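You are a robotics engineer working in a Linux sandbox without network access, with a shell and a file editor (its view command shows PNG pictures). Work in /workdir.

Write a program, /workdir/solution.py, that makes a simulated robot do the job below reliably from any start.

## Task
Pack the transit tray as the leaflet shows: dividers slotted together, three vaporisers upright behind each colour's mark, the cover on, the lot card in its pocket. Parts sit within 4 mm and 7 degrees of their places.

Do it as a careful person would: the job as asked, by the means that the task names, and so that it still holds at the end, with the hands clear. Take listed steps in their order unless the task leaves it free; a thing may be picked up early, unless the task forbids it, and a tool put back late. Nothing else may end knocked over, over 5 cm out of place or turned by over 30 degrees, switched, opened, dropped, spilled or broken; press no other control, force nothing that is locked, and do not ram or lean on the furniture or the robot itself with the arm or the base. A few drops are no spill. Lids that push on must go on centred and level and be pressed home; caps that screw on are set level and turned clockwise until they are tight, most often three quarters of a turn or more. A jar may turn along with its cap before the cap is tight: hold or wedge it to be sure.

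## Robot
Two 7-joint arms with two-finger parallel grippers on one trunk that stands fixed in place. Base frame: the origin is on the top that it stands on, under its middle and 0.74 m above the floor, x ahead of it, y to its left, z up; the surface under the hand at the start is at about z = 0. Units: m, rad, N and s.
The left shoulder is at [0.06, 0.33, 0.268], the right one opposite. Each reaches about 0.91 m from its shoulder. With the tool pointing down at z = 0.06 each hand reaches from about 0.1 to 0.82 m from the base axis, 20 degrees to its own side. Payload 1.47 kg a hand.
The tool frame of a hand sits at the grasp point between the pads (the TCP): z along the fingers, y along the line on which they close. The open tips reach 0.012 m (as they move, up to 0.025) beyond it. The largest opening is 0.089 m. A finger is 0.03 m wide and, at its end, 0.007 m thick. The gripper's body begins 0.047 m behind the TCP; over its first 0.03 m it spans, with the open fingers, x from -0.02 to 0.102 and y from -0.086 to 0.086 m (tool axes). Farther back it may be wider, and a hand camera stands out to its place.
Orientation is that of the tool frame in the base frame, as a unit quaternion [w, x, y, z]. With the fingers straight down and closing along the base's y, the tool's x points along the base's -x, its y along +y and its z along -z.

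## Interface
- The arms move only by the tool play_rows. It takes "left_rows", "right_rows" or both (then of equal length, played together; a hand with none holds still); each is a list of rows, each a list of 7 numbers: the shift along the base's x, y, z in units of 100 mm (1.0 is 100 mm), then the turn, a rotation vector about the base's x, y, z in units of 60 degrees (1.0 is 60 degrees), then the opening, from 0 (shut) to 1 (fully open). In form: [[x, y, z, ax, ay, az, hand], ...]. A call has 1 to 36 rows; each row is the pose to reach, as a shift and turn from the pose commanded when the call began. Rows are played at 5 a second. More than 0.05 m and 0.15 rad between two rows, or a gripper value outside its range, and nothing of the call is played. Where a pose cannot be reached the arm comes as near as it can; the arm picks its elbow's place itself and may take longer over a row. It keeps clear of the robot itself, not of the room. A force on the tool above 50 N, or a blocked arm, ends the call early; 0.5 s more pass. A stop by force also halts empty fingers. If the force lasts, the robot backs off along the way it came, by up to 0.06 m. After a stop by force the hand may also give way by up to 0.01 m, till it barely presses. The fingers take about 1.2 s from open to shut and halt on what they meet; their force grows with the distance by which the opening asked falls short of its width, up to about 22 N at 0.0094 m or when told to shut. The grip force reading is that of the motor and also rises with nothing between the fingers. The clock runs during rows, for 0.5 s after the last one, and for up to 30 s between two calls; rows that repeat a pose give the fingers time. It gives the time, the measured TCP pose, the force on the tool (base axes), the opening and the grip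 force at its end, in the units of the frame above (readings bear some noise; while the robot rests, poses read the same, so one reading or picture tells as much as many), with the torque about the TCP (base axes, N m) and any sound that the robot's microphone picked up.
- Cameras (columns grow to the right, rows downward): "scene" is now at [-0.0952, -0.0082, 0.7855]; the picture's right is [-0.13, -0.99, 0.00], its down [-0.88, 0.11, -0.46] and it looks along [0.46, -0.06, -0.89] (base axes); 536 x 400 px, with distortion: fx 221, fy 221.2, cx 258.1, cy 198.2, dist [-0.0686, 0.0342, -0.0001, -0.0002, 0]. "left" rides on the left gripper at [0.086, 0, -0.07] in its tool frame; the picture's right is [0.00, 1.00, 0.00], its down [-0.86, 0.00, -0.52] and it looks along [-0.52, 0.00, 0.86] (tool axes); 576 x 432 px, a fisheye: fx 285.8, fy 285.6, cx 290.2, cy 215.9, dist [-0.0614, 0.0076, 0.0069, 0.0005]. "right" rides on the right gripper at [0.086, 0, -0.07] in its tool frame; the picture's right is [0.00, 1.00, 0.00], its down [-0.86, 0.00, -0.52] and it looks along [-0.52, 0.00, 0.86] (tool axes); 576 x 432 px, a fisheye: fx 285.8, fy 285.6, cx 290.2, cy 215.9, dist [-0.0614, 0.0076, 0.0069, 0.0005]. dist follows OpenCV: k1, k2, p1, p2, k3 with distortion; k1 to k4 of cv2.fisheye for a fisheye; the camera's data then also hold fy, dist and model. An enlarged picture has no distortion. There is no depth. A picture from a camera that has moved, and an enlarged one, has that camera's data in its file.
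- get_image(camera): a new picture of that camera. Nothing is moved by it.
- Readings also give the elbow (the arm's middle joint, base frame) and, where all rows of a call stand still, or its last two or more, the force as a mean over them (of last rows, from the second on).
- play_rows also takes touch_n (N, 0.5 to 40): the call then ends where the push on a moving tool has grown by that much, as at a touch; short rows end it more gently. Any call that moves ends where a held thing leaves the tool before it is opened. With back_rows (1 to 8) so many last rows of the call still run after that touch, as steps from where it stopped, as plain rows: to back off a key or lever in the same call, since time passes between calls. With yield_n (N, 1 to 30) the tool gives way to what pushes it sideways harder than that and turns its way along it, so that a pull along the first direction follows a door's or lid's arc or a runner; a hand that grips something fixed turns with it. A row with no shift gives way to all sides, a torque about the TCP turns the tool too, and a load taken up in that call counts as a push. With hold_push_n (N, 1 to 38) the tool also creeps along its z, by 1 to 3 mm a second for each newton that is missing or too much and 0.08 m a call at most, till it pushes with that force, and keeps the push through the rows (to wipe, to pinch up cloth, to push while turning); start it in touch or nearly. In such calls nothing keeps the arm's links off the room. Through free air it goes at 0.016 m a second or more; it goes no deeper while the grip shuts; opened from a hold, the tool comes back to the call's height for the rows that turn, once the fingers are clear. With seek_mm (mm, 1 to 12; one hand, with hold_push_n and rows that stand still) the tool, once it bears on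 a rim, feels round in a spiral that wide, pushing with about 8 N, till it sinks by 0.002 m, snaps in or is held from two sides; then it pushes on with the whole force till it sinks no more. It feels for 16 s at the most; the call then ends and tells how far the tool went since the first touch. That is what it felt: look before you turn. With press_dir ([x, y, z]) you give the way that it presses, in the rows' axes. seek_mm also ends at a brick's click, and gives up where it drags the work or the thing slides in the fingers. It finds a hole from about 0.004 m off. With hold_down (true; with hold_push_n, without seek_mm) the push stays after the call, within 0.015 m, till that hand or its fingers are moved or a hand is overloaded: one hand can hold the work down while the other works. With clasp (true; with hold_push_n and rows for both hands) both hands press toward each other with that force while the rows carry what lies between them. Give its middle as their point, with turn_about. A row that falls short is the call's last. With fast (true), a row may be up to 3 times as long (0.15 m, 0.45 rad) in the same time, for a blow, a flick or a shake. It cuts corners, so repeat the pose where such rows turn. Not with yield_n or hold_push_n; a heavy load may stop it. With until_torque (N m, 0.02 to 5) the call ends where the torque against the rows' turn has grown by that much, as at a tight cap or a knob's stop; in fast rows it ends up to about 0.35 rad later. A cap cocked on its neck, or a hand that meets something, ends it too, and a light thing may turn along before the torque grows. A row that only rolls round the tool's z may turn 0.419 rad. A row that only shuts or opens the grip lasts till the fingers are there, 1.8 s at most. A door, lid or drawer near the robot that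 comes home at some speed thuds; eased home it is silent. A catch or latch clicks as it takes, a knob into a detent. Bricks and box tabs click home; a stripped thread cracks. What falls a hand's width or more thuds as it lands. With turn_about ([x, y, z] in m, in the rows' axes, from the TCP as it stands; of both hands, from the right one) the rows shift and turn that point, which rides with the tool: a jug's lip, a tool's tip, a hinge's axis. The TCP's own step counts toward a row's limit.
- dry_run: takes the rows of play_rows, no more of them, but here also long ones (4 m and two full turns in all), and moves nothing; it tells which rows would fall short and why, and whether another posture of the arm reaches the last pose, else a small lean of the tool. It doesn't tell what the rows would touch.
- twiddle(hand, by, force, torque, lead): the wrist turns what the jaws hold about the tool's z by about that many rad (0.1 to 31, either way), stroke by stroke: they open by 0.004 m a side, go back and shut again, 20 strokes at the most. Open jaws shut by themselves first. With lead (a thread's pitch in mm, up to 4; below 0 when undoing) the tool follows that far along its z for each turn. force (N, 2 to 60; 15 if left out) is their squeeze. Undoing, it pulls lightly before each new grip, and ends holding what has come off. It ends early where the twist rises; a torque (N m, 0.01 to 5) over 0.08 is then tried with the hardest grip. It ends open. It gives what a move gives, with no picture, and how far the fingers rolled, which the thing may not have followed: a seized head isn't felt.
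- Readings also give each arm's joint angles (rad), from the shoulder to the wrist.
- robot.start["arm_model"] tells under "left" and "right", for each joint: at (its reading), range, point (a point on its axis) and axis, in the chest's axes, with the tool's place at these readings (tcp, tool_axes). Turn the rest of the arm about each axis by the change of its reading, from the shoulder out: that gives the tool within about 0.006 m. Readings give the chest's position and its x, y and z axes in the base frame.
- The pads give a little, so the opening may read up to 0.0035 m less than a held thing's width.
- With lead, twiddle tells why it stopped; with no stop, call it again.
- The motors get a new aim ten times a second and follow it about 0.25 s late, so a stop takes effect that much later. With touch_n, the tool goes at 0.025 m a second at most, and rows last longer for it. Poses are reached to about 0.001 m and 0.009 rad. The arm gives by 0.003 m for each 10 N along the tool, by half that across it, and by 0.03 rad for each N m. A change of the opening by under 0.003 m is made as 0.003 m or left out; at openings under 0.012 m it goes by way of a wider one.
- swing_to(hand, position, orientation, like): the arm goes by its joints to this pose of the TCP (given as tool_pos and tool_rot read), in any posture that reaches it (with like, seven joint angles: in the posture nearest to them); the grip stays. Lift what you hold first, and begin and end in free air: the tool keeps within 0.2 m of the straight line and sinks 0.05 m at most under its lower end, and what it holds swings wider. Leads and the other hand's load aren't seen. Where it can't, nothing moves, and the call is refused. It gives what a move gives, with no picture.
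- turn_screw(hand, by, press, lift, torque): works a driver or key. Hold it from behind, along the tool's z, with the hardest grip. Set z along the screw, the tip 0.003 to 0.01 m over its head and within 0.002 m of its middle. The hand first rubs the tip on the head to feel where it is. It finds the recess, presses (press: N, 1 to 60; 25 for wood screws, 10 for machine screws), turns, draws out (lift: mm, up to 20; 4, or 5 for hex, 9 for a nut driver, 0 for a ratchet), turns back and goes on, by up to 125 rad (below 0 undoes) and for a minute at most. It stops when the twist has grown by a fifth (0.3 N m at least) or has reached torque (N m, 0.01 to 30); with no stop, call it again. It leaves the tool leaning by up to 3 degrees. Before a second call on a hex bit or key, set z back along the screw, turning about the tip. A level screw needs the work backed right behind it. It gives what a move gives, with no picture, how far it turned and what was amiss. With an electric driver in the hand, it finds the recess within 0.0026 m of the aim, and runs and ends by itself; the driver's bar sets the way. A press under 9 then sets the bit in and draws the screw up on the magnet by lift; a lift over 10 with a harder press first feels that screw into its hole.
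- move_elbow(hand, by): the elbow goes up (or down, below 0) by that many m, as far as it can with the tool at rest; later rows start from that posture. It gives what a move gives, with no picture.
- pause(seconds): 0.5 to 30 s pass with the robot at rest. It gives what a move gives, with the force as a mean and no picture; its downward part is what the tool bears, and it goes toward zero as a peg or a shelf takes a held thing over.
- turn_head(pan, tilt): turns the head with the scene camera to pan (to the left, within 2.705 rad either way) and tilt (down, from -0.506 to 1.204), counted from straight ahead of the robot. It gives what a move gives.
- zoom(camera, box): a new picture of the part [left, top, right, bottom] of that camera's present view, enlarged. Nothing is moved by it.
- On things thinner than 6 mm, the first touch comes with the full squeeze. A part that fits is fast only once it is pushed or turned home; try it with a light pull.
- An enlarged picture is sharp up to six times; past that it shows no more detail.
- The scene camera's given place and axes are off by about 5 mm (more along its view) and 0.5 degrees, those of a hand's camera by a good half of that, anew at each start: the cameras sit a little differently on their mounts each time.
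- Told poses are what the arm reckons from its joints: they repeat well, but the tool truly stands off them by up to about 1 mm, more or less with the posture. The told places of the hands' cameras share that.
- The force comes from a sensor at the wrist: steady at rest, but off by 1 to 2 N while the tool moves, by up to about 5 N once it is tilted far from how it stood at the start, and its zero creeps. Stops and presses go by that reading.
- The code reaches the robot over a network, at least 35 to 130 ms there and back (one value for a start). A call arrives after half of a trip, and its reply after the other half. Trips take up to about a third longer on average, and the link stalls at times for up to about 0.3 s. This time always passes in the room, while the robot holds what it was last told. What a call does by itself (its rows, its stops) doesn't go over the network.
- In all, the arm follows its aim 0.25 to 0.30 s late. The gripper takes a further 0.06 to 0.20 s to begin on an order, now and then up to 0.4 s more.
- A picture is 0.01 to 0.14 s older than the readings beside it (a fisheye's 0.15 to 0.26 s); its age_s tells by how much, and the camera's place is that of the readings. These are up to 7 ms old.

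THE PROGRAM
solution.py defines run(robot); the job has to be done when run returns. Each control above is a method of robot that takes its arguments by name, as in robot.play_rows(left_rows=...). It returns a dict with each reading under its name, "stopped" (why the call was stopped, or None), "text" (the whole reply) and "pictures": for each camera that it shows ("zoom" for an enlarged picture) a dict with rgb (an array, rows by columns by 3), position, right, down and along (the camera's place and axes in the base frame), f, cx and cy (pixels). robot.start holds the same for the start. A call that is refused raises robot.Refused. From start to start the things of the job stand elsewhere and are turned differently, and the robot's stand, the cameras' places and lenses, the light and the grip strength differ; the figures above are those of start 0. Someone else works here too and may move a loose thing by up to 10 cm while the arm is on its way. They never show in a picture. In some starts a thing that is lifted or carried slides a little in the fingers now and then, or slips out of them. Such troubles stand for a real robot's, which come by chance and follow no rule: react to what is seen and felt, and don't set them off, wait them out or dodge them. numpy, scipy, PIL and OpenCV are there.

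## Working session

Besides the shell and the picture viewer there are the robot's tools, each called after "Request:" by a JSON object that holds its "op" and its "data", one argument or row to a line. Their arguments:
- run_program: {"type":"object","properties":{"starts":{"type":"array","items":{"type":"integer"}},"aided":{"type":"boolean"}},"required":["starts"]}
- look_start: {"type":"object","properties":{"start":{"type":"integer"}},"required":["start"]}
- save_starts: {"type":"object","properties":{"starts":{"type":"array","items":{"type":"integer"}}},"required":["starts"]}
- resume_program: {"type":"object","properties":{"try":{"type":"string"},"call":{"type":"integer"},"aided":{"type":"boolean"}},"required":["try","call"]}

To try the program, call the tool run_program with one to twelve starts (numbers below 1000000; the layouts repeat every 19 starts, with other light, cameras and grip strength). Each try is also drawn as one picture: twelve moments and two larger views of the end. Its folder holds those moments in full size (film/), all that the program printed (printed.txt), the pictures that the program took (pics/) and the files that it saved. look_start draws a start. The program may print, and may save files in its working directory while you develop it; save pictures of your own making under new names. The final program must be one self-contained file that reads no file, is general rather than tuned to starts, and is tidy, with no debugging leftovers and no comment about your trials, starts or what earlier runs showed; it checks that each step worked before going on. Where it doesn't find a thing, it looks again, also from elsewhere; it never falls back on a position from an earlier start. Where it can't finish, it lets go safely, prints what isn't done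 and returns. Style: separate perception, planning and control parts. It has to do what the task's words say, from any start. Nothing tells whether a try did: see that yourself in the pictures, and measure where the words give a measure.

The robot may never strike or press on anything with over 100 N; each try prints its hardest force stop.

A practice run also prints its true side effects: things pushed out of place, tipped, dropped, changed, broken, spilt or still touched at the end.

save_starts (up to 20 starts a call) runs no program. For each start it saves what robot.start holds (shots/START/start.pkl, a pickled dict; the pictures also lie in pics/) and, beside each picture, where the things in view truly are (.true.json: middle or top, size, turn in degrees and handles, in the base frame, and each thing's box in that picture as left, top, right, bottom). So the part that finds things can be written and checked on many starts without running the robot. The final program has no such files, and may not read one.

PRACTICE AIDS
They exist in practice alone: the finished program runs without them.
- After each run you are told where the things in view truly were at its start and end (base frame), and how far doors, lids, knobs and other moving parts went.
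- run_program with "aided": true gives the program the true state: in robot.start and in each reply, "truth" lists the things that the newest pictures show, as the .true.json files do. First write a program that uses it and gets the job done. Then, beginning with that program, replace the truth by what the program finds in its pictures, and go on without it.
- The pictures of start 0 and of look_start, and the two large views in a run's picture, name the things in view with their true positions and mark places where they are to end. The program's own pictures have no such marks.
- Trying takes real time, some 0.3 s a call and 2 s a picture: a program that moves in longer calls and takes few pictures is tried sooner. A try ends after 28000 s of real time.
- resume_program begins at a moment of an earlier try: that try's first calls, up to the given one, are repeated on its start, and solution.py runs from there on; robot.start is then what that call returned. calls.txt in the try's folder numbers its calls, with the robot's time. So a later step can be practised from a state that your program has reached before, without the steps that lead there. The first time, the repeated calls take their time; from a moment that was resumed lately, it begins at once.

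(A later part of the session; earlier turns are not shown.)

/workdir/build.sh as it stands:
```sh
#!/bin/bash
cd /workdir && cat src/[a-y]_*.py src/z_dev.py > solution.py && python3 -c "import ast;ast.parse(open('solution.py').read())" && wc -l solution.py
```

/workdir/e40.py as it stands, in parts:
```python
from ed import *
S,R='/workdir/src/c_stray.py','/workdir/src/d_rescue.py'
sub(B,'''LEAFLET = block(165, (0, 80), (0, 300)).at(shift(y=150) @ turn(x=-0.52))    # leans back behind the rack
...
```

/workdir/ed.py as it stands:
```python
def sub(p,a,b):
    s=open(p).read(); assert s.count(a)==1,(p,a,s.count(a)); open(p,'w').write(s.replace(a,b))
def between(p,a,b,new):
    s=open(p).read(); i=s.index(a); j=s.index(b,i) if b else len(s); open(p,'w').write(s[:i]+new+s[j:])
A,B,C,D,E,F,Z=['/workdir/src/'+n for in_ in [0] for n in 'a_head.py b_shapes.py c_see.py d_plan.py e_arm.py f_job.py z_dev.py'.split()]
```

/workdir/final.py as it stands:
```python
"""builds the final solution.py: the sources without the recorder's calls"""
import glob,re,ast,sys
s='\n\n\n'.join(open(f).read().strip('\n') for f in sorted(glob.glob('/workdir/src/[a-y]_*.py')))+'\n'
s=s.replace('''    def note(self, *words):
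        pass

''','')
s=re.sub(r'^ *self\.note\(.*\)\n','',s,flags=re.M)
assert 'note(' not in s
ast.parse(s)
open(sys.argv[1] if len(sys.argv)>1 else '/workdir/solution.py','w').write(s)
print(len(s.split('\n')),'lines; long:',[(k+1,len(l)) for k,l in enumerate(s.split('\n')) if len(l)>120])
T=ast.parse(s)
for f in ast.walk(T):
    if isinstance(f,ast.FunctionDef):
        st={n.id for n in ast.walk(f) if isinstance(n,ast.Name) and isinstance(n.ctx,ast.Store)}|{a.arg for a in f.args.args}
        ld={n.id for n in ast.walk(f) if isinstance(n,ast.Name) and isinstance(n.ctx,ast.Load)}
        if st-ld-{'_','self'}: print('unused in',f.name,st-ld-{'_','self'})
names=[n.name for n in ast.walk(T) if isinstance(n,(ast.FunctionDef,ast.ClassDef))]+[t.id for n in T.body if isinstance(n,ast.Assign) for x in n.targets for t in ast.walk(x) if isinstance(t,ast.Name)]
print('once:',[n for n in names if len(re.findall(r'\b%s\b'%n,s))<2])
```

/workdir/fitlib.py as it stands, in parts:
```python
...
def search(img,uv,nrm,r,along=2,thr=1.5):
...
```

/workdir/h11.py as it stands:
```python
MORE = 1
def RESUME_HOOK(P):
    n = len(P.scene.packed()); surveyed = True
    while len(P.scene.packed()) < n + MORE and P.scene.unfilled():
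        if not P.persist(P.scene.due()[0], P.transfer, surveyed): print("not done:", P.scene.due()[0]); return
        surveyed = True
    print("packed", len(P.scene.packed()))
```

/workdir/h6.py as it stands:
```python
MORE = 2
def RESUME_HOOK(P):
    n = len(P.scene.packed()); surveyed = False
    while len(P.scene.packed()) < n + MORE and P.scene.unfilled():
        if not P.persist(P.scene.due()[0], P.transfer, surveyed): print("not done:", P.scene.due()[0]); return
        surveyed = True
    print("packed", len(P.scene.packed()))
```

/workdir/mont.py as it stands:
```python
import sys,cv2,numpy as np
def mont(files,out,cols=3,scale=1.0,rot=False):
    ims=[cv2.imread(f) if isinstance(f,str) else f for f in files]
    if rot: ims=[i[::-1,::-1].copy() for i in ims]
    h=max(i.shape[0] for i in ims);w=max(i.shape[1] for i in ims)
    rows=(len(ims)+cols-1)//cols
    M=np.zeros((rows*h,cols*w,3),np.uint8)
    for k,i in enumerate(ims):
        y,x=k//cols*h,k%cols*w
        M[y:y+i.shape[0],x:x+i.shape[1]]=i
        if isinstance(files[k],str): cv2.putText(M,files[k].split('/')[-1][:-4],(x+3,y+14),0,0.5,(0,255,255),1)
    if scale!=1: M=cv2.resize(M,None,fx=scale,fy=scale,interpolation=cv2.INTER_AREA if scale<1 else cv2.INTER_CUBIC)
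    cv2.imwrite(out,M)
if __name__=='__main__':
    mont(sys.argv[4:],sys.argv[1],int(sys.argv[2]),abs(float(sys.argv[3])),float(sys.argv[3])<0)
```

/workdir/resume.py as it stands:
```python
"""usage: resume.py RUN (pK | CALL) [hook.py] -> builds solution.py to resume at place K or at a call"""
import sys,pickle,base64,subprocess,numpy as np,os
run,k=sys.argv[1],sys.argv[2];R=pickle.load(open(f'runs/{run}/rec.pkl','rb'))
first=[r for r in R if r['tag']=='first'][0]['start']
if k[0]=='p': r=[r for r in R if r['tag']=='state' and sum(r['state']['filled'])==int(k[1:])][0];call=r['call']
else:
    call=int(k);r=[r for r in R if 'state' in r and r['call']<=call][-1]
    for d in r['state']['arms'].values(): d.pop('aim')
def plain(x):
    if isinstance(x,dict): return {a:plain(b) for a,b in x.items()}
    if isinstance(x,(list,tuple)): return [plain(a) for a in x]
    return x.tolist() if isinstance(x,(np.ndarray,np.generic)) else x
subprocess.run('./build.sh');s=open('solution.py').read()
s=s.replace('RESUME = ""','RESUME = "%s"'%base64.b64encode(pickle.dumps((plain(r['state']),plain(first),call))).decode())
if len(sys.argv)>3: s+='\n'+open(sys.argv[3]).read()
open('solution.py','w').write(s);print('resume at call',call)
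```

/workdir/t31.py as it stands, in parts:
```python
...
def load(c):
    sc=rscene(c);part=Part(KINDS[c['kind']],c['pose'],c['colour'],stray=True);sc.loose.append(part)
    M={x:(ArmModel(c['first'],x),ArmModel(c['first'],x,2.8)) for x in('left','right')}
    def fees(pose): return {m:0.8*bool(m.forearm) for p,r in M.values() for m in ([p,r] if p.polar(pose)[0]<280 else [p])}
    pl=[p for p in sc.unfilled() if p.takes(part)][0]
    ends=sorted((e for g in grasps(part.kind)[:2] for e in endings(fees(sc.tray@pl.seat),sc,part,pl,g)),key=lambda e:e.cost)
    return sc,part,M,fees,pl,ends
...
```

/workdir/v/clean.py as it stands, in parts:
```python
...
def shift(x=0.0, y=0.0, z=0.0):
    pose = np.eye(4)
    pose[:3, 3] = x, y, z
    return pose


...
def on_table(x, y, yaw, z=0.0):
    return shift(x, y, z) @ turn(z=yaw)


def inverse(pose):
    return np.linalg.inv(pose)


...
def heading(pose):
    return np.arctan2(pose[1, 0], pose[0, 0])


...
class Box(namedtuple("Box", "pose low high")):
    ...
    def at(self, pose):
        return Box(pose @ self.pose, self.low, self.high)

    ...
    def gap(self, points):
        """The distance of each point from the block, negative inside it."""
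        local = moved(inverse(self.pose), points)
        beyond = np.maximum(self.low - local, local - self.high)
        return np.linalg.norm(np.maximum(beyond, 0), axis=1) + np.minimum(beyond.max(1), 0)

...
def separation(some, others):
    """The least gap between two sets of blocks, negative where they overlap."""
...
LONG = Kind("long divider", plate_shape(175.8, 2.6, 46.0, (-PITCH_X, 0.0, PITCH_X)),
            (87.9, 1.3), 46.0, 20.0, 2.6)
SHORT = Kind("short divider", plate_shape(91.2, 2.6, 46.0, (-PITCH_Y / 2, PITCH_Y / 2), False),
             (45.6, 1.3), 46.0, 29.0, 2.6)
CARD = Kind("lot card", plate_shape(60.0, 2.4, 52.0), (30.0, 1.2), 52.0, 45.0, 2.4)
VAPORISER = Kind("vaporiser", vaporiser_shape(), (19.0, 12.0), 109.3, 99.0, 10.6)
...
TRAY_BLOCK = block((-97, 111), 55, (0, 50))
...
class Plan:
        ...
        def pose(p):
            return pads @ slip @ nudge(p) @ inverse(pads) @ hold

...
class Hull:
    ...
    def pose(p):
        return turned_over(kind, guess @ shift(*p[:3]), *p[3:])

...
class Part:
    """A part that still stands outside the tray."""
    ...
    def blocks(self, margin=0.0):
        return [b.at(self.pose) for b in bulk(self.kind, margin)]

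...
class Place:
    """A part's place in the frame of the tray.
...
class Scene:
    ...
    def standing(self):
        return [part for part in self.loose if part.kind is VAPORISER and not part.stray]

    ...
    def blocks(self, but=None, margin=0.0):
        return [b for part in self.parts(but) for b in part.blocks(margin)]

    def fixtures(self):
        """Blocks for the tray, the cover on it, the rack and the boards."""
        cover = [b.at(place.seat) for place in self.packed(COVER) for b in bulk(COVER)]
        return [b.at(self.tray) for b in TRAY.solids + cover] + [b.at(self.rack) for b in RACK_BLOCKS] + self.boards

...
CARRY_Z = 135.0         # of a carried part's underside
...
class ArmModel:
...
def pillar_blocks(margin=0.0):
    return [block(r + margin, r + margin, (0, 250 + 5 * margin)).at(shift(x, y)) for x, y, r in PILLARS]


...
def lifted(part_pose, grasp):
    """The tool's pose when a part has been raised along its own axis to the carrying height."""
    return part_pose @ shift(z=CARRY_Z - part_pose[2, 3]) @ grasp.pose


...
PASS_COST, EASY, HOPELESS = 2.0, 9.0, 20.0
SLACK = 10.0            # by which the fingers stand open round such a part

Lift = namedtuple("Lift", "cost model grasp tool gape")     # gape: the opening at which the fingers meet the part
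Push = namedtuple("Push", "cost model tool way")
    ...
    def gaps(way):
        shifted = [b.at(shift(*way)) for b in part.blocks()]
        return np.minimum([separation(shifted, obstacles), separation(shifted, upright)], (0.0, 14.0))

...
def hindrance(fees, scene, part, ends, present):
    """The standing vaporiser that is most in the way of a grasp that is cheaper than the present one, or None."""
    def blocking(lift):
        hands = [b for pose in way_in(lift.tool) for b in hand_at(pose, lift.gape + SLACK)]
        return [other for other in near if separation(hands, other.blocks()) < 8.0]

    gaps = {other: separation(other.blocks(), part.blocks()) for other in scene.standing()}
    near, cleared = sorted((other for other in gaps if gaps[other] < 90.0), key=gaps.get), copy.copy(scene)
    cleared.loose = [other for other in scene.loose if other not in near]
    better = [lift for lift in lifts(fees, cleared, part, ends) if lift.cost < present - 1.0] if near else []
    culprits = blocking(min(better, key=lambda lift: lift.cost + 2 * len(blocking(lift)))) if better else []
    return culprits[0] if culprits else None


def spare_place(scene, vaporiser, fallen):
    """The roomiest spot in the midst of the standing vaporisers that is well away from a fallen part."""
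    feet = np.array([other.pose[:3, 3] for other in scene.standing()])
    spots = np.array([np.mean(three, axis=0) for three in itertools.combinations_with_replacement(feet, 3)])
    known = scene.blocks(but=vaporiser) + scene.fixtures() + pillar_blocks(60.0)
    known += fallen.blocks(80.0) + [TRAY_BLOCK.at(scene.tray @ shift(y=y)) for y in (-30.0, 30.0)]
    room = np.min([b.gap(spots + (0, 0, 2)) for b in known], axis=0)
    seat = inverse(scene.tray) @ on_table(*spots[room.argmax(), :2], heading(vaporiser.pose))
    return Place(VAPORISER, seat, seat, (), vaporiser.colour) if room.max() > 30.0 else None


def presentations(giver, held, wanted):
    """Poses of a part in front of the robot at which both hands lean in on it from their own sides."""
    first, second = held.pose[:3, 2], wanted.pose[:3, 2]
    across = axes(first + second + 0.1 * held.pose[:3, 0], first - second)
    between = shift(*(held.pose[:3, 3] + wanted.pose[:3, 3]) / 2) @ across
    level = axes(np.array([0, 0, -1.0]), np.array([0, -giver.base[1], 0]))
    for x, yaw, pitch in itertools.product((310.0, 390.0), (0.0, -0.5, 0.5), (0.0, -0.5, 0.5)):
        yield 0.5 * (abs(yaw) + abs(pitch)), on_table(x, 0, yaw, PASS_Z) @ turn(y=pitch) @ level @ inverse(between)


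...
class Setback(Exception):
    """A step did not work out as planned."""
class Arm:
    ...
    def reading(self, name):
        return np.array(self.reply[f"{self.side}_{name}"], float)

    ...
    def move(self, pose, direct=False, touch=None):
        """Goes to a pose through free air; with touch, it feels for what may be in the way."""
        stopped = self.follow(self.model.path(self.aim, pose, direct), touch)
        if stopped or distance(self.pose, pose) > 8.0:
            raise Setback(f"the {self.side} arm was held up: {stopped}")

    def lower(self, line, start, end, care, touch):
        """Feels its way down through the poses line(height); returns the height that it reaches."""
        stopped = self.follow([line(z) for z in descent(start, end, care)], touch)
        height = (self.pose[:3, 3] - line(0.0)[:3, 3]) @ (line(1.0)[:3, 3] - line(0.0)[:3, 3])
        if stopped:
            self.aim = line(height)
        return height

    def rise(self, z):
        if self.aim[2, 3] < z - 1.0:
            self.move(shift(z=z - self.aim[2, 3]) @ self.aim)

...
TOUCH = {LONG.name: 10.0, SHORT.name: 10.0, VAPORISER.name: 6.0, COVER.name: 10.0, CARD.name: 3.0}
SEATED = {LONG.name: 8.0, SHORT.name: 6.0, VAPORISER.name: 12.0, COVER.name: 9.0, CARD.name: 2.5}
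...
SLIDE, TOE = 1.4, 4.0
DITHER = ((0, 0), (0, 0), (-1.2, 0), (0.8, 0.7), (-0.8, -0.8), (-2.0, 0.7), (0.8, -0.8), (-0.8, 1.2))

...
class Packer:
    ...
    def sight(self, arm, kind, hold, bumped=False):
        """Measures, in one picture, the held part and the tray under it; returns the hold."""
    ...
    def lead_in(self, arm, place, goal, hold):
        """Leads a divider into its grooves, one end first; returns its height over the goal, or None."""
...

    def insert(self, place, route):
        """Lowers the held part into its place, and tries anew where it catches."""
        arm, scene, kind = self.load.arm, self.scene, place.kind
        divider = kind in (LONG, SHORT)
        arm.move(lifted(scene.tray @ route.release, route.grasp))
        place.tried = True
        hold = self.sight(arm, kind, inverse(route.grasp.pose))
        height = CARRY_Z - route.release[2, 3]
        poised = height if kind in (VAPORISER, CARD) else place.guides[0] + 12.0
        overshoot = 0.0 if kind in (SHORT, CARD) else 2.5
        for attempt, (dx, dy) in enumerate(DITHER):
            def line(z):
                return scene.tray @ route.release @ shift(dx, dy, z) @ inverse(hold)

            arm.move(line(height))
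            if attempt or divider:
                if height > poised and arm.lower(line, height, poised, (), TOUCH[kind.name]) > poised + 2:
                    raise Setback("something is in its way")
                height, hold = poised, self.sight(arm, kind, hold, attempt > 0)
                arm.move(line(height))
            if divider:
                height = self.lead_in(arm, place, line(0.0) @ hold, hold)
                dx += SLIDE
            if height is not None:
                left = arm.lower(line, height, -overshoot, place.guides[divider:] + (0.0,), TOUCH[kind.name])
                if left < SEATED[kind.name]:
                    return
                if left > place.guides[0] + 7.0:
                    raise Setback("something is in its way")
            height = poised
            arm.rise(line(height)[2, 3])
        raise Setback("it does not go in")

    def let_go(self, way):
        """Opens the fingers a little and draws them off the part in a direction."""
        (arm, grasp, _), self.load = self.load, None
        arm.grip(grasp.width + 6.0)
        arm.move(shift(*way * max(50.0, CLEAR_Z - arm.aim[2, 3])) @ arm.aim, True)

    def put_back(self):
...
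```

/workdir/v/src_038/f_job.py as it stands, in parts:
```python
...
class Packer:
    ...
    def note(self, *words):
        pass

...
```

```bash
cd /workdir && python3 - <<'E'
from ed import *
R='/workdir/src/d_rescue.py'
sub(R, "SLACK = 10.0            # by which the fingers stand open round such a part\n",
       "SLACK = 10.0            # by which the fingers stand open round such a part\nELBOW_ROOM = 90.0       # a vaporiser within this of such a part may be set aside\n")
sub(R, "if gaps[other] < 90.0)", "if gaps[other] < ELBOW_ROOM)")
between(R, "def spare_place(", "def presentations(", '''def spare_place(scene, vaporiser, fallen):
    """The roomiest spot in the midst of the standing vaporisers that is well away from a fallen part, or None."""
    feet = np.array([other.pose[:3, 3] for other in scene.standing()])
    spots = np.array([np.mean(three, axis=0) for three in itertools.combinations_with_replacement(feet, 3)])
    known = scene.blocks(but=vaporiser) + scene.fixtures() + pillar_blocks(60.0)
    known += [TRAY_BLOCK.at(scene.tray @ shift(y=y)) for y in (-30.0, 30.0)]
    room = np.min([b.gap(spots + (0, 0, 2)) for b in known], axis=0)
    for k in np.argsort(-room)[:(room > 30.0).sum()]:
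        there = Part(VAPORISER, on_table(*spots[k, :2], heading(vaporiser.pose)))
        if separation(there.blocks(), fallen.blocks()) > ELBOW_ROOM + 10.0:
            seat = inverse(scene.tray) @ there.pose
            return Place(VAPORISER, seat, seat, (), vaporiser.colour)
    return None


''')
between(F, "DITHER = (", "\n\nLoad =", '''FEELS, FEEL_STEP = 3, 0.9       # new tries that go a step the way a caught part was pushed
DITHER = ((0.8, 0.7), (-0.8, -0.8), (0.8, -1.4), (-1.2, 0.0), (-0.6, 1.4), (1.6, 0.0))      # of the tries after those''')
between(F, "    def insert(self", "    def let_go(", '''    def insert(self, place, route):
        """Lowers the held part into its place, and tries anew where it catches."""
        def line(z, slide=0.0):
            return scene.tray @ route.release @ shift(*offset + (slide, 0.0), z) @ inverse(hold)

        arm, scene, kind = self.load.arm, self.scene, place.kind
        divider = kind in (LONG, SHORT)
        arm.move(lifted(scene.tray @ route.release, route.grasp))
        place.tried = True
        hold, offset = self.sight(arm, kind, inverse(route.grasp.pose)), np.zeros(2)
        height = CARRY_Z - route.release[2, 3]
        poised = height if kind in (VAPORISER, CARD) else place.guides[0] + 12.0
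        overshoot = 0.0 if kind in (SHORT, CARD) else 2.5
        for attempt, dither in enumerate((None,) * (1 + FEELS) + DITHER):
            offset = np.array(dither or offset)
            arm.move(line(height))
            if attempt or divider:
                if height > poised and arm.lower(line, height, poised, (), TOUCH[kind.name]) > poised + 2:
                    raise Setback("something is in its way")
                height, hold = poised, self.sight(arm, kind, hold, attempt > 0)
                arm.move(line(height))
            unloaded = arm.reading("force")
            if divider:
                height = self.lead_in(arm, place, line(0.0) @ hold, hold)
            if height is not None:
                left = arm.lower(lambda z: line(z, SLIDE * divider), height, -overshoot,
                                 place.guides[divider:] + (0.0,), TOUCH[kind.name])
                self.note("lowered", bool(arm.reply["stopped"]), arm, line(0.0, SLIDE * divider) @ hold, hold)
                if left < SEATED[kind.name]:
                    return
                if left > place.guides[0] + 7.0:
                    raise Setback("something is in its way")
            push = (arm.reading("force") - unloaded) @ (scene.tray @ route.release)[:3, :2]
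            height, offset = poised, offset + FEEL_STEP * push / max(np.linalg.norm(push), 1.0)
            self.note("caught", push, offset)
            arm.rise(line(height)[2, 3])
        raise Setback("it does not go in")

''')
E
sed -n 1,22p src/f_job.py; python3 final.py v/clean.py; python3 resume.py 039_start210 p1 h6.py; sed -i 's/^MORE = 2/MORE = 1/' solution.py; grep -c "lowered" runs/03[36]_*/log.txt | tr '\n' ' '
```

```text
# =============================================================================
# Control: the job
# =============================================================================

SURVEY = {"right": ((400, -420), (270, -420), (250, -160), (400, -160)),
          "left": ((400, 60), (250, 60), (270, 280), (400, 280))}
SURVEY_Z = 340.0
ELSEWHERE = ((0, 0, 0.0), (0, 0, 0.0), (25, 45, 0.35), (-10, -45, -0.35))    # x, y and yaw of later surveys
PARKED = {"left": shift(260, 680, 360) @ POINT_DOWN, "right": shift(260, -680, 360) @ POINT_DOWN}
ATTEMPTS = 12                   # for each part
TOUCH = {LONG.name: 10.0, SHORT.name: 10.0, VAPORISER.name: 6.0, COVER.name: 10.0, CARD.name: 3.0}
SEATED = {LONG.name: 8.0, SHORT.name: 6.0, VAPORISER.name: 12.0, COVER.name: 9.0, CARD.name: 2.5}
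PRESS = {LONG.name: 8.0, SHORT.name: 10.0, COVER.name: 25.0}
SEEN = {LONG.name: 0.42, SHORT.name: 0.55, VAPORISER.name: 0.6, COVER.name: 0.33, CARD.name: 0.6}
SLIDE, TOE = 1.4, 4.0
FEELS, FEEL_STEP = 3, 0.9       # new tries that go a step the way a caught part was pushed
DITHER = ((0.8, 0.7), (-0.8, -0.8), (0.8, -1.4), (-1.2, 0.0), (-0.6, 1.4), (1.6, 0.0))      # of the tries after those

Load = namedtuple("Load", "arm grasp rest")     # rest: the pose in which the part can be set down again


class Packer:
2421 lines; long: []
once: ['run', '__str__']
2585 solution.py
resume at call 151
runs/033_start100/log.txt:19 runs/033_start101/log.txt:19 runs/033_start102/log.txt:19 runs/033_start103/log.txt:19 runs/033_start104/log.txt:19 runs/033_start105/log.txt:19 runs/033_start106/log.txt:21 runs/033_start107/log.txt:19 runs/033_start108/log.txt:19 runs/033_start109/log.txt:20 runs/033_start110/log.txt:20 runs/033_start111/log.txt:19 runs/036_start112/log.txt:19 runs/036_start113/log.txt:20 runs/036_start114/log.txt:19 runs/036_start115/log.txt:19 runs/036_start116/log.txt:19 runs/036_start117/log.txt:20 runs/036_start118/log.txt:19 runs/036_start120/log.txt:19 runs/036_start127/log.txt:19 runs/036_start128/log.txt:20 runs/036_start129/log.txt:19 runs/036_start131/log.txt:19 
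```

Request:
{"op": "resume_program", "data": {
  "try": "038_start210",
  "call": 124
}}

```text
start 210: the program ran to its end; ended at 438 s after 135 calls; force stops 0; side effects: none; picture: runs/042_start210/film.png
truly, at the start (base frame, m): transit tray middle [0.227, -0.054, 0.019], turned -101.0 degrees; long divider middle [0.332, -0.07, 0.027], turned -90.0 degrees; long divider middle [0.356, -0.07, 0.027], turned -90.0 degrees; short divider middle [0.38, -0.07, 0.027], turned -90.0 degrees; short divider middle [0.404, -0.07, 0.027], turned -90.0 degrees; short divider middle [0.428, -0.07, 0.027], turned -90.0 degrees; lot card middle [0.452, -0.07, 0.03], turned -90.0 degrees; pink vaporiser middle [0.403, 0.273, 0.055], turned -90.0 degrees; pink vaporiser middle [0.309, 0.175, 0.055], turned -96.0 degrees; pink vaporiser middle [0.083, 0.121, 0.055], turned -129.0 degrees; orange vaporiser middle [0.433, 0.101, 0.055], turned -61.0 degrees; orange vaporiser middle [0.202, 0.099, 0.055], turned -71.0 degrees; orange vaporiser middle [0.14, 0.168, 0.055], turned -87.0 degrees; white vaporiser middle [0.232, 0.18, 0.055], turned -94.0 degrees; white vaporiser middle [0.392, 0.027, 0.055], turned -77.0 degrees; white vaporiser middle [0.303, 0.117, 0.055], turned -96.0 degrees
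truly, at the end (base frame, m): transit tray middle [0.226, -0.058, 0.019], turned -101.0 degrees; long divider middle [0.242, -0.054, 0.027], turned -101.0 degrees; long divider middle [0.214, -0.049, 0.027], turned -101.0 degrees; short divider middle [0.38, -0.07, 0.027], turned -90.0 degrees; short divider middle [0.404, -0.07, 0.027], turned -90.0 degrees; short divider middle [0.428, -0.07, 0.027], turned -90.0 degrees; lot card middle [0.452, -0.07, 0.03], turned -90.0 degrees; pink vaporiser middle [0.403, 0.273, 0.055], turned -90.0 degrees; pink vaporiser middle [0.309, 0.175, 0.055], turned -96.0 degrees; pink vaporiser middle [0.083, 0.121, 0.055], turned -129.0 degrees; orange vaporiser middle [0.433, 0.101, 0.055], turned -61.0 degrees; orange vaporiser middle [0.202, 0.099, 0.055], turned -71.0 degrees; orange vaporiser middle [0.14, 0.168, 0.055], turned -87.0 degrees; white vaporiser middle [0.232, 0.18, 0.055], turned -94.0 degrees; white vaporiser middle [0.392, 0.027, 0.055], turned -77.0 degrees; white vaporiser middle [0.303, 0.117, 0.055], turned -96.0 degrees
packed 2
```

```bash
cd /workdir && cut -c1-200 runs/042_start210/log.txt; grep -h -B1 -A4 "lowered STOP" runs/03[36]_*/log.txt | python3 -c "
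import sys,re
L=sys.stdin.read().split('\n')
for k,l in enumerate(L):
    m=re.search(r'lowered STOP at \[([^\]]*)\]',l)
    if m and float(m.group(1).split()[2])>5: print('\n'.join(x[:150] for x in L[k:k+4]));print()
"
```

```text
[ 156  210.3] REFUSED swing_to it found no way there; nothing moved
[ 157  210.3] DRY ['left_rows'] left hand would fall short: row 2 (row 2: the arm would meet the other arm; short by 0.009 m and 0.0 rad; no clear posture reaches the last pose from here; it does with
[ 177  235.3] survey 7 tray [ 228.7  -47.2 -101.1] s(380,-72) s(404,-72) s(428,-72) l(452,-72) c(242,-315) p(310,175) p(403,274) p(83,121) o(140,169) o(434,102) o(202,100) w(234,181) w(304,118) w(392,
[ 202  288.3] seek  long divider 4 mid [228.1 -45.6  42.7] z [0.3, -0.23, 0.92] from guess 21 mm 23 deg q 0.77
[ 202  288.3] ===== long divider
[ 202  288.3] stray long divider 119 7.6
[ 207  302.9] lift left 0.0 cost 7.6 w 2.6 gape 2.6 at [247.7  27.7  89.9] z 87 tilt 21 tips [-73.1   0.   30.2] dir [ 0.4  0.  -0.9]
[ 211  315.0] gripped 2.4 24.0 [-0.2  0.2  0.3]
[ 214  320.6] exchange cost 2.3 w 2.6 tips [-51.    0.   16.7] dir [0.9 0.  0.4] giver [310.   19.5 342.8] [-0.  -0.7 -0.7] taker [ 0.   0.7 -0.7]
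[ 230  344.2] seek  long divider 3 mid [310.6  20.7 253.7] z [-0.0, 0.92, 0.38] from guess 3 mm 0 deg q 0.68
[ 234  354.5] gripped 2.4 [-0.5  0.1  0.6] [0.1 0.  0.1]
[ 237  360.6] exchange cost 0.0 w 2.6 tips [ 0. -0. 20.] dir [ 0. -0. -1.] giver [310.  -36.1 350.3] [ 0.   0.8 -0.6] taker [ 0.  -0.8 -0.6]
[ 253  378.5] seek  long divider 3 mid [309.6  20.2 299. ] z [0.01, 0.83, 0.55] from guess 3 mm 0 deg q 0.94
[ 257  389.0] gripped 2.4 [-1.5 -0.1  0. ] [0.3 0.  0.3]
[ 267  403.6] sight hold [ 0.5 -0.4 -0.   0.   0.   0. ] q 0.90 tray [ 4.2  0.  -0.1] q 0.77
[ 271  410.1] sight hold [ 0.1 -0.  -0.   0.   0.   0. ] q 0.92 tray [ 0.2 -0.  -0. ] q 0.81
[ 274  415.3]   toe  at [-1.3  0.1 33.2  0.   4.  -0. ] F [ 0.2 -0.6  0.1] T [10.6  3.1 -1. ] w 2.4
[ 275  416.7]   slid  at [ 0.3 -0.2 33.   0.   4.2 -0. ] F [-2.2 -0.2  1. ] T [7.7 2.5 1. ] w 2.4
[ 276  419.4]   heel  at [ 1.2  0.2 27.5 -0.2  0.1  0. ] F [-1.1  0.1  0.1] T [-0.8  3.9  0. ] w 2.4
[ 277  422.2]   lowered  at [ 0.   0.1  0.6 -0.2 -0.1  0. ] F [-3.  -2.4  7.9] T [0.  5.1 1. ] w 2.4
[ 282  435.0] pressed True 0.3 [0.5 0.3 0.8]
[ 285  437.8] confirm [1.1 0.4 0. ] q 0.91
[ 285  437.8] end; real 304 s
[ 365  619.1]   lowered STOP at [ 0.8  0.4 46.9 -0.  -0.   0. ] F [-0.6 -0.2  1.5] T [  0.3 -10.    1. ] w 10.8
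[ 369  622.7] sight hold [ 0.8 -0.1 -1.3 -0.1 -1.  -0.1] q 0.94 tray [ 0. -0.  0.] q 0.82
[ 371  633.6]   lowered  at [ 0.3  0.2 -0.1 -0.2  0.1  0. ] F [-1.6 -1.   4.6] T [-4.1  0.5 -0. ] w 10.8
[ 375  637.6] confirm [-0.7 -0.3 -0.1] q 0.98

[ 453  774.9]   lowered STOP at [-0.5 -0.9 46.7 -0.2  0.   0. ] F [ 0.7 -0.1  1.7] T [-3.4 10.7  3. ] w 10.8
[ 457  778.7] sight hold [-0.9  0.1 -1.4  0.   1.1 -0. ] q 0.93 tray [ 0. -0. -0.] q 0.79
[ 459  789.5]   lowered  at [-0.3 -0.5 -0.5 -0.1  0.1  0.1] F [1.7 0.9 4.2] T [1.5 4.2 1. ] w 10.8
[ 463  793.0] confirm [-0.1 -0.3 -0.2] q 0.98

[ 462  849.5]   lowered STOP at [-0.4  0.9 46.1  0.   0.2  0.2] F [ 1.2 -0.7  1.2] T [11.8 17.8 -2. ] w 10.8
[ 466  853.1] sight hold [-0.2 -0.3 -0.4 -0.2  0.3 -0. ] q 0.83 tray [3.  0.4 0. ] q 0.75
[ 468  863.9]   lowered  at [0.1 0.6 0.1 0.1 0.  0.1] F [ 2.  -1.3  4.9] T [ 9.4 19.9 -1. ] w 10.8
[ 472  867.8] confirm [ 0.1  0.6 -0.1] q 0.93

[ 450  804.6]   lowered STOP at [ 0.1 -1.4 35.2 -0.4 -0.3 -0.1] F [ 0.3 -0.7  0.7] T [ 4.9 -1.2  1. ] w 10.9
[ 454  808.4] sight hold [ 0.6 -0.1 -0.6 -0.1 -0.2 -0. ] q 0.95 tray [-0.1 -0.   0. ] q 0.77
[ 456  819.6]   lowered STOP at [ 0.4  0.2  0.5  0.  -0.2 -0.3] F [-0.1 -0.4  0.6] T [ 8.9 -1.4 -0. ] w 10.9
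[ 460  823.2] confirm [-0.6 -0.3  0.3] q 0.93

[ 264  479.9]   lowered STOP at [-0.1  0.1  5.9 -0.2 -0.1  0. ] F [0.  0.1 1.8] T [-4.1  1.   1. ] w 10.5
[ 268  483.6] confirm [-0.7 -0.6  0.1] q 0.90
[ 268  483.6] ===== pink vaporiser
[ 274  500.7] route left 0.0 cost 4.3 w 10.6 grasp [447.5 268.1  60.2] tilt 0 

[ 412  776.1]   lowered STOP at [ 0.1  1.9 46.4  0.3 -0.   0.1] F [-0.2  0.1  0.8] T [-1.1  1.7 -1. ] w 10.9
[ 416  780.0] sight hold [ 0.1  0.2  0.   0.1 -0.   0.1] q 0.91 tray [ 0.  -0.1 -0. ] q 0.79
[ 418  791.2]   lowered STOP at [ 0.2  0.8  0.7 -0.  -0.1  0.1] F [-0.1  0.2  0. ] T [-3.3  1.5  0. ] w 10.9
[ 422  794.8] confirm [ 0.2 -0.4  0.1] q 0.88

[ 547  983.6]   lowered STOP at [-0.3  0.3 46.2 -0.4  0.1  0. ] F [ 0.4 -0.3  0.6] T [-2.5 12.   1. ] w 10.9
[ 551  987.2] sight hold [ 0. -0. -0. -0.  0.  0.] q 0.85 tray [ 3.2  0.3 -0. ] q 0.84
[ 553  998.1]   lowered STOP at [-0.1  0.9  0.5 -0.1  0.   0. ] F [ 0.4 -0.2  0.3] T [-1.2 12.5 -0. ] w 10.9
[ 557 1001.7] confirm [-0.1  1.2 -0.1] q 0.96
```

```bash
cd /workdir && python3 - <<'E'
from ed import *
between(F, "FEELS, FEEL_STEP", "\n\nLoad =", '''# By which the tries to put a part in are offset; None goes a step on, the way that it was pushed as it caught.
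OFFSETS = ((0, 0), (0, 0), None, None, None, (0.8, 0.7), (-0.8, -0.8), (0.8, -1.4), (-1.2, 0), (-0.6, 1.4), (1.6, 0))
STEP = 0.9''')
sub(F, '''        for attempt, dither in enumerate((None,) * (1 + FEELS) + DITHER):
            offset = np.array(dither or offset)
''', '''        for attempt, given in enumerate(OFFSETS):
            offset = offset if given is None else np.array(given)
''')
sub(F, "offset + FEEL_STEP * push", "offset + STEP * push")
E
python3 final.py v/clean.py; python3 resume.py 039_start210 151 h6.py; sed -i 's/^MORE = 2/MORE = 1/' solution.py
```

```text
2422 lines; long: []
once: ['run', '__str__']
2586 solution.py
resume at call 151
```

Request:
{"op": "resume_program", "data": {
  "try": "038_start210",
  "call": 126
}}

```text
start 210: the program ran to its end; ended at 446 s after 136 calls; force stops 0; side effects: none; picture: runs/043_start210/film.png
truly, at the start (base frame, m): transit tray middle [0.227, -0.054, 0.019], turned -101.0 degrees; long divider middle [0.332, -0.07, 0.027], turned -90.0 degrees; long divider middle [0.356, -0.07, 0.027], turned -90.0 degrees; short divider middle [0.38, -0.07, 0.027], turned -90.0 degrees; short divider middle [0.404, -0.07, 0.027], turned -90.0 degrees; short divider middle [0.428, -0.07, 0.027], turned -90.0 degrees; lot card middle [0.452, -0.07, 0.03], turned -90.0 degrees; pink vaporiser middle [0.403, 0.273, 0.055], turned -90.0 degrees; pink vaporiser middle [0.309, 0.175, 0.055], turned -96.0 degrees; pink vaporiser middle [0.083, 0.121, 0.055], turned -129.0 degrees; orange vaporiser middle [0.433, 0.101, 0.055], turned -61.0 degrees; orange vaporiser middle [0.202, 0.099, 0.055], turned -71.0 degrees; orange vaporiser middle [0.14, 0.168, 0.055], turned -87.0 degrees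; white vaporiser middle [0.232, 0.18, 0.055], turned -94.0 degrees; white vaporiser middle [0.392, 0.027, 0.055], turned -77.0 degrees; white vaporiser middle [0.303, 0.117, 0.055], turned -96.0 degrees
truly, at the end (base frame, m): transit tray middle [0.234, -0.06, 0.019], turned -98.0 degrees; long divider middle [0.249, -0.055, 0.027], turned -98.0 degrees; long divider middle [0.221, -0.052, 0.027], turned 82.0 degrees; short divider middle [0.38, -0.07, 0.027], turned -90.0 degrees; short divider middle [0.404, -0.07, 0.027], turned -90.0 degrees; short divider middle [0.428, -0.07, 0.027], turned -90.0 degrees; lot card middle [0.452, -0.07, 0.03], turned -90.0 degrees; pink vaporiser middle [0.403, 0.273, 0.055], turned -90.0 degrees; pink vaporiser middle [0.309, 0.175, 0.055], turned -96.0 degrees; pink vaporiser middle [0.083, 0.121, 0.055], turned -129.0 degrees; orange vaporiser middle [0.433, 0.101, 0.055], turned -61.0 degrees; orange vaporiser middle [0.202, 0.099, 0.055], turned -71.0 degrees; orange vaporiser middle [0.14, 0.168, 0.055], turned -87.0 degrees; white vaporiser middle [0.232, 0.18, 0.055], turned -94.0 degrees; white vaporiser middle [0.392, 0.027, 0.055], turned -77.0 degrees; white vaporiser middle [0.303, 0.117, 0.055], turned -96.0 degrees
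packed 2
```

```bash
cd /workdir && cut -c1-220 runs/043_start210/log.txt; python3 mont.py v/m1.jpg 4 0.7 runs/043_start210/o*_seek*.jpg
```

```text
[ 179  237.7] survey 8 tray [ 228.7  -47.2 -101.1] s(380,-72) s(404,-72) s(428,-72) l(452,-72) c(242,-315) p(310,176) p(404,273) p(84,122) o(141,169) o(434,102) o(203,100) w(304,118) w(392,28) w(234,181) t(256,275) t(253
[ 204  290.0] seek  long divider 4 mid [227.7 -44.7  39.1] z [0.61, -0.29, 0.73] from guess 5 mm 3 deg q 0.77
[ 204  290.0] ===== long divider
[ 204  290.0] stray long divider 120 10.9
[ 209  310.8] lift left 0.0 cost 10.9 w 2.6 gape 8.2 at [259.6  25.5 -87.9] z 80 tilt 24 tips [73.1  0.  30.2] dir [-0.4  0.  -0.9]
[ 213  323.2] gripped 5.6 26.3 [-4.8  0.9  7.2]
[ 216  328.8] exchange cost 2.3 w 2.6 tips [-67.4   0.   11.3] dir [ 0.9  0.  -0.4] giver [310.   86.  311.8] [ 0.  -0.7 -0.7] taker [ 0.   0.7 -0.7]
[ 232  348.6] seek  long divider 3 mid [310.9  -0.1 318.2] z [0.0, 0.41, 0.91] from guess 3 mm 2 deg q 0.80
[ 236  359.2] gripped 2.4 [0.8 0.2 0.2] [-0.2 -0.2  0. ]
[ 239  365.6] exchange cost 0.0 w 2.6 tips [ 0. -0. 20.] dir [ 0. -0. -1.] giver [310.  -44.2 345.1] [ 0.   0.6 -0.8] taker [ 0.  -0.6 -0.8]
[ 255  385.6] seek  long divider 3 mid [309.5  32.3 297.3] z [0.0, 0.56, 0.83] from guess 1 mm 0 deg q 0.91
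[ 259  396.3] gripped 2.4 [ 0.1 -0.2  0.1] [ 0.2 -0.1  0.3]
[ 269  411.1] sight hold [ 0.3 -0.4  0.1  0.  -0.  -0. ] q 0.90 tray [4.3 7.6 3.1] q 0.71
[ 273  417.9] sight hold [ 0.  -0.   0.1 -0.  -0.   0. ] q 0.90 tray [ 0.2 -0.3  0. ] q 0.72
[ 276  423.1]   toe  at [-1.1  0.1 33.6  0.2  3.9  0.2] F [ 0.1 -0.2  0.3] T [ 1.7  2.3 -1. ] w 2.4
[ 277  424.6]   slid  at [ 0.6  0.1 33.7 -0.   4.1  0. ] F [-2.3 -0.5  0.8] T [ 5.1  6.8 -2. ] w 2.4
[ 278  427.2]   heel  at [ 1.6  0.1 27.2 -0.1 -0.1  0.1] F [-0.2  0.2  0.3] T [-0.8  5.9  0. ] w 2.4
[ 279  430.0]   lowered  at [ 0.1  0.2  0.4 -0.1  0.1  0.1] F [-2.8 -1.8  7.5] T [-5.8 12.3  0. ] w 2.4
[ 284  443.6] pressed True 0.3 [0.1 0.2 1.4]
[ 287  446.3] confirm [1.2 0.3 0.1] q 0.91
[ 287  446.3] end; real 413 s
```

View /workdir/v/m1.jpg

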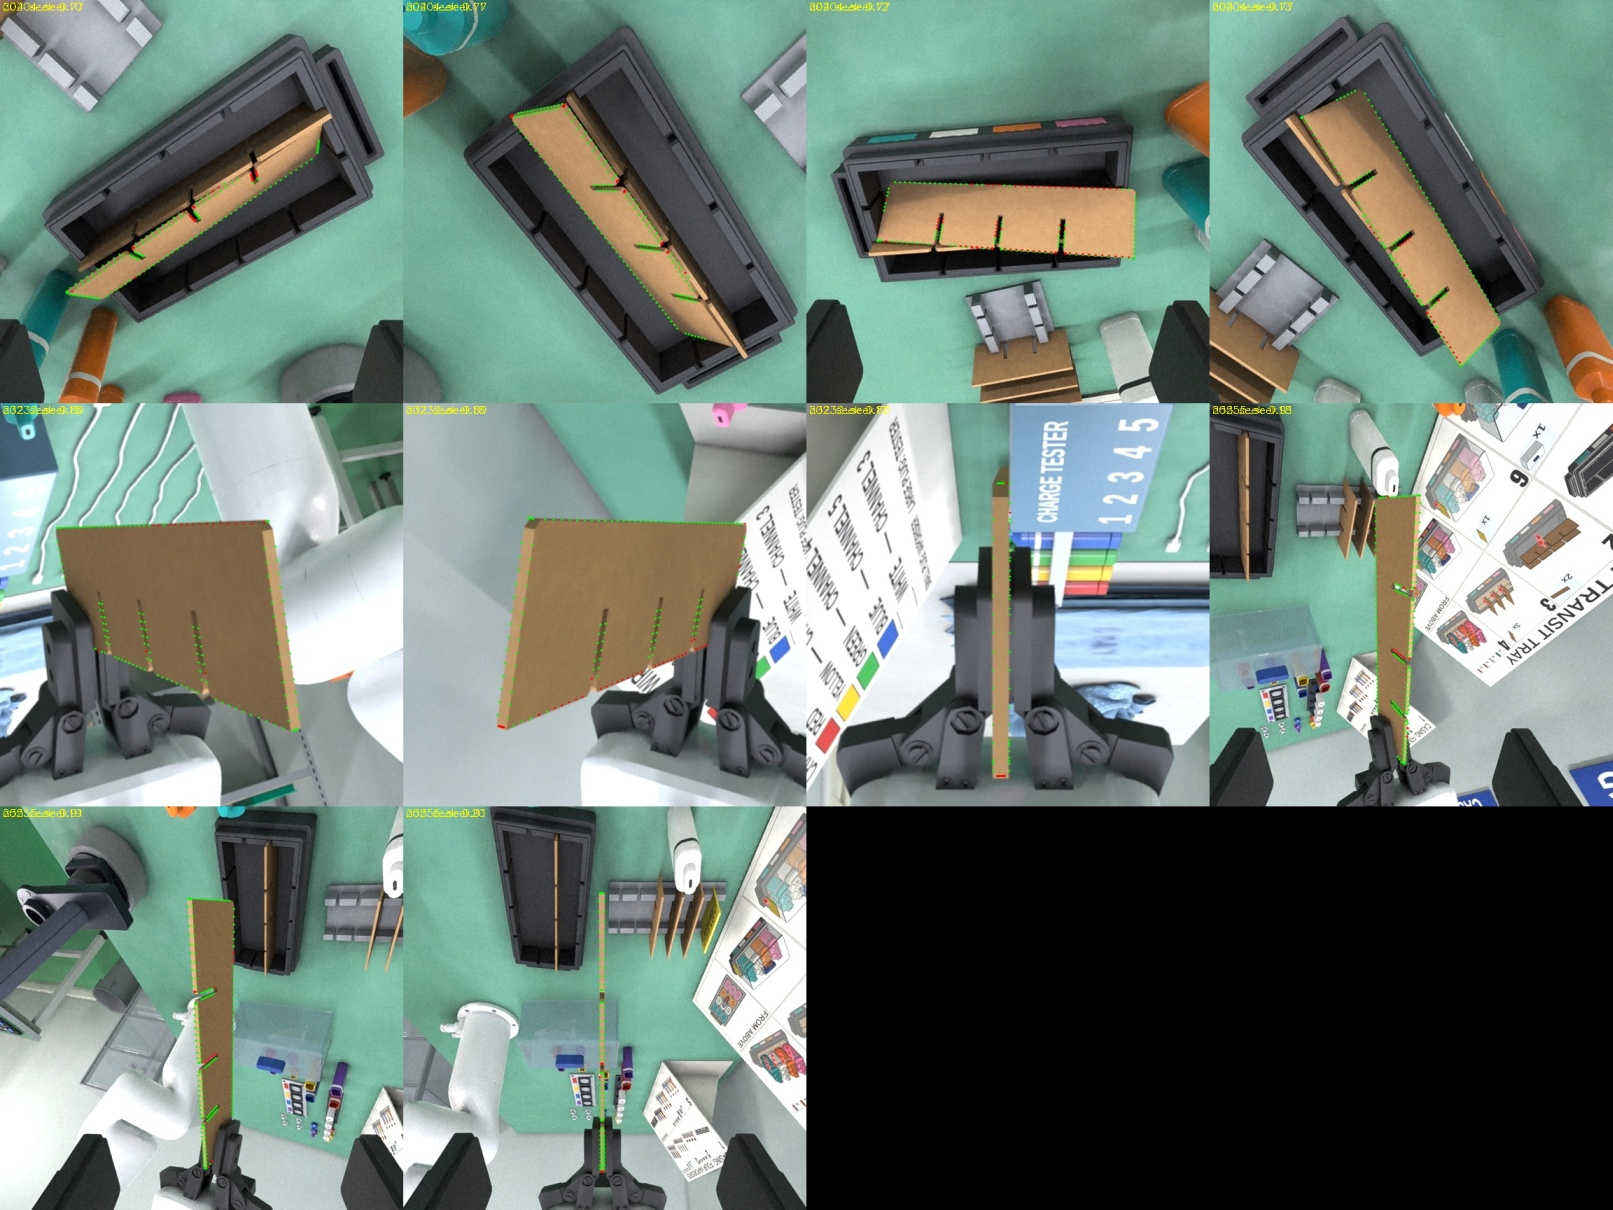

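```bash
cd /workdir && sed -n '172,177p' runs/041_start210/calls.txt; python3 resume.py 041_start210 202 h11.py
```

```text
172 284.8 s dry_run
173 286.1 s play_rows
174 287.2 s pause
175 287.3 s zoom
176 299.2 s play_rows
177 300.6 s swing_to
2586 solution.py
resume at call 202
```

Request:
{"op": "resume_program", "data": {
  "try": "041_start210",
  "call": 175
}}

```text
start 210: the program ran to its end; ended at 597 s after 169 calls; force stops 0; side effects: none; picture: runs/044_start210/film.png
truly, at the start (base frame, m): transit tray middle [0.227, -0.054, 0.019], turned -101.0 degrees; long divider middle [0.332, -0.07, 0.027], turned -90.0 degrees; long divider middle [0.356, -0.07, 0.027], turned -90.0 degrees; short divider middle [0.38, -0.07, 0.027], turned -90.0 degrees; short divider middle [0.404, -0.07, 0.027], turned -90.0 degrees; short divider middle [0.428, -0.07, 0.027], turned -90.0 degrees; lot card middle [0.452, -0.07, 0.03], turned -90.0 degrees; pink vaporiser middle [0.403, 0.273, 0.055], turned -90.0 degrees; pink vaporiser middle [0.309, 0.175, 0.055], turned -96.0 degrees; pink vaporiser middle [0.083, 0.121, 0.055], turned -129.0 degrees; orange vaporiser middle [0.433, 0.101, 0.055], turned -61.0 degrees; orange vaporiser middle [0.202, 0.099, 0.055], turned -71.0 degrees; orange vaporiser middle [0.14, 0.168, 0.055], turned -87.0 degrees; white vaporiser middle [0.232, 0.18, 0.055], turned -94.0 degrees; white vaporiser middle [0.392, 0.027, 0.055], turned -77.0 degrees; white vaporiser middle [0.303, 0.117, 0.055], turned -96.0 degrees
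truly, at the end (base frame, m): transit tray middle [0.234, -0.06, 0.019], turned -98.0 degrees; long divider middle [0.248, -0.056, 0.027], turned -98.0 degrees; long divider middle [0.221, -0.052, 0.027], turned 82.0 degrees; short divider middle [0.38, -0.07, 0.027], turned -90.0 degrees; short divider middle [0.404, -0.07, 0.027], turned -90.0 degrees; short divider middle [0.428, -0.07, 0.027], turned -90.0 degrees; lot card middle [0.452, -0.07, 0.03], turned -90.0 degrees; pink vaporiser middle [0.403, 0.273, 0.055], turned -90.0 degrees; pink vaporiser middle [0.309, 0.175, 0.055], turned -96.0 degrees; pink vaporiser middle [0.083, 0.121, 0.055], turned -129.0 degrees; orange vaporiser middle [0.433, 0.101, 0.055], turned -61.0 degrees; orange vaporiser middle [0.202, 0.099, 0.055], turned -71.0 degrees; orange vaporiser middle [0.14, 0.168, 0.055], turned -87.0 degrees; white vaporiser middle [0.232, 0.18, 0.055], turned -94.0 degrees; white vaporiser middle [0.374, 0.202, 0.055], turned -85.0 degrees; white vaporiser middle [0.303, 0.117, 0.055], turned -96.0 degrees
long divider: the fingers missed it
packed 2
```

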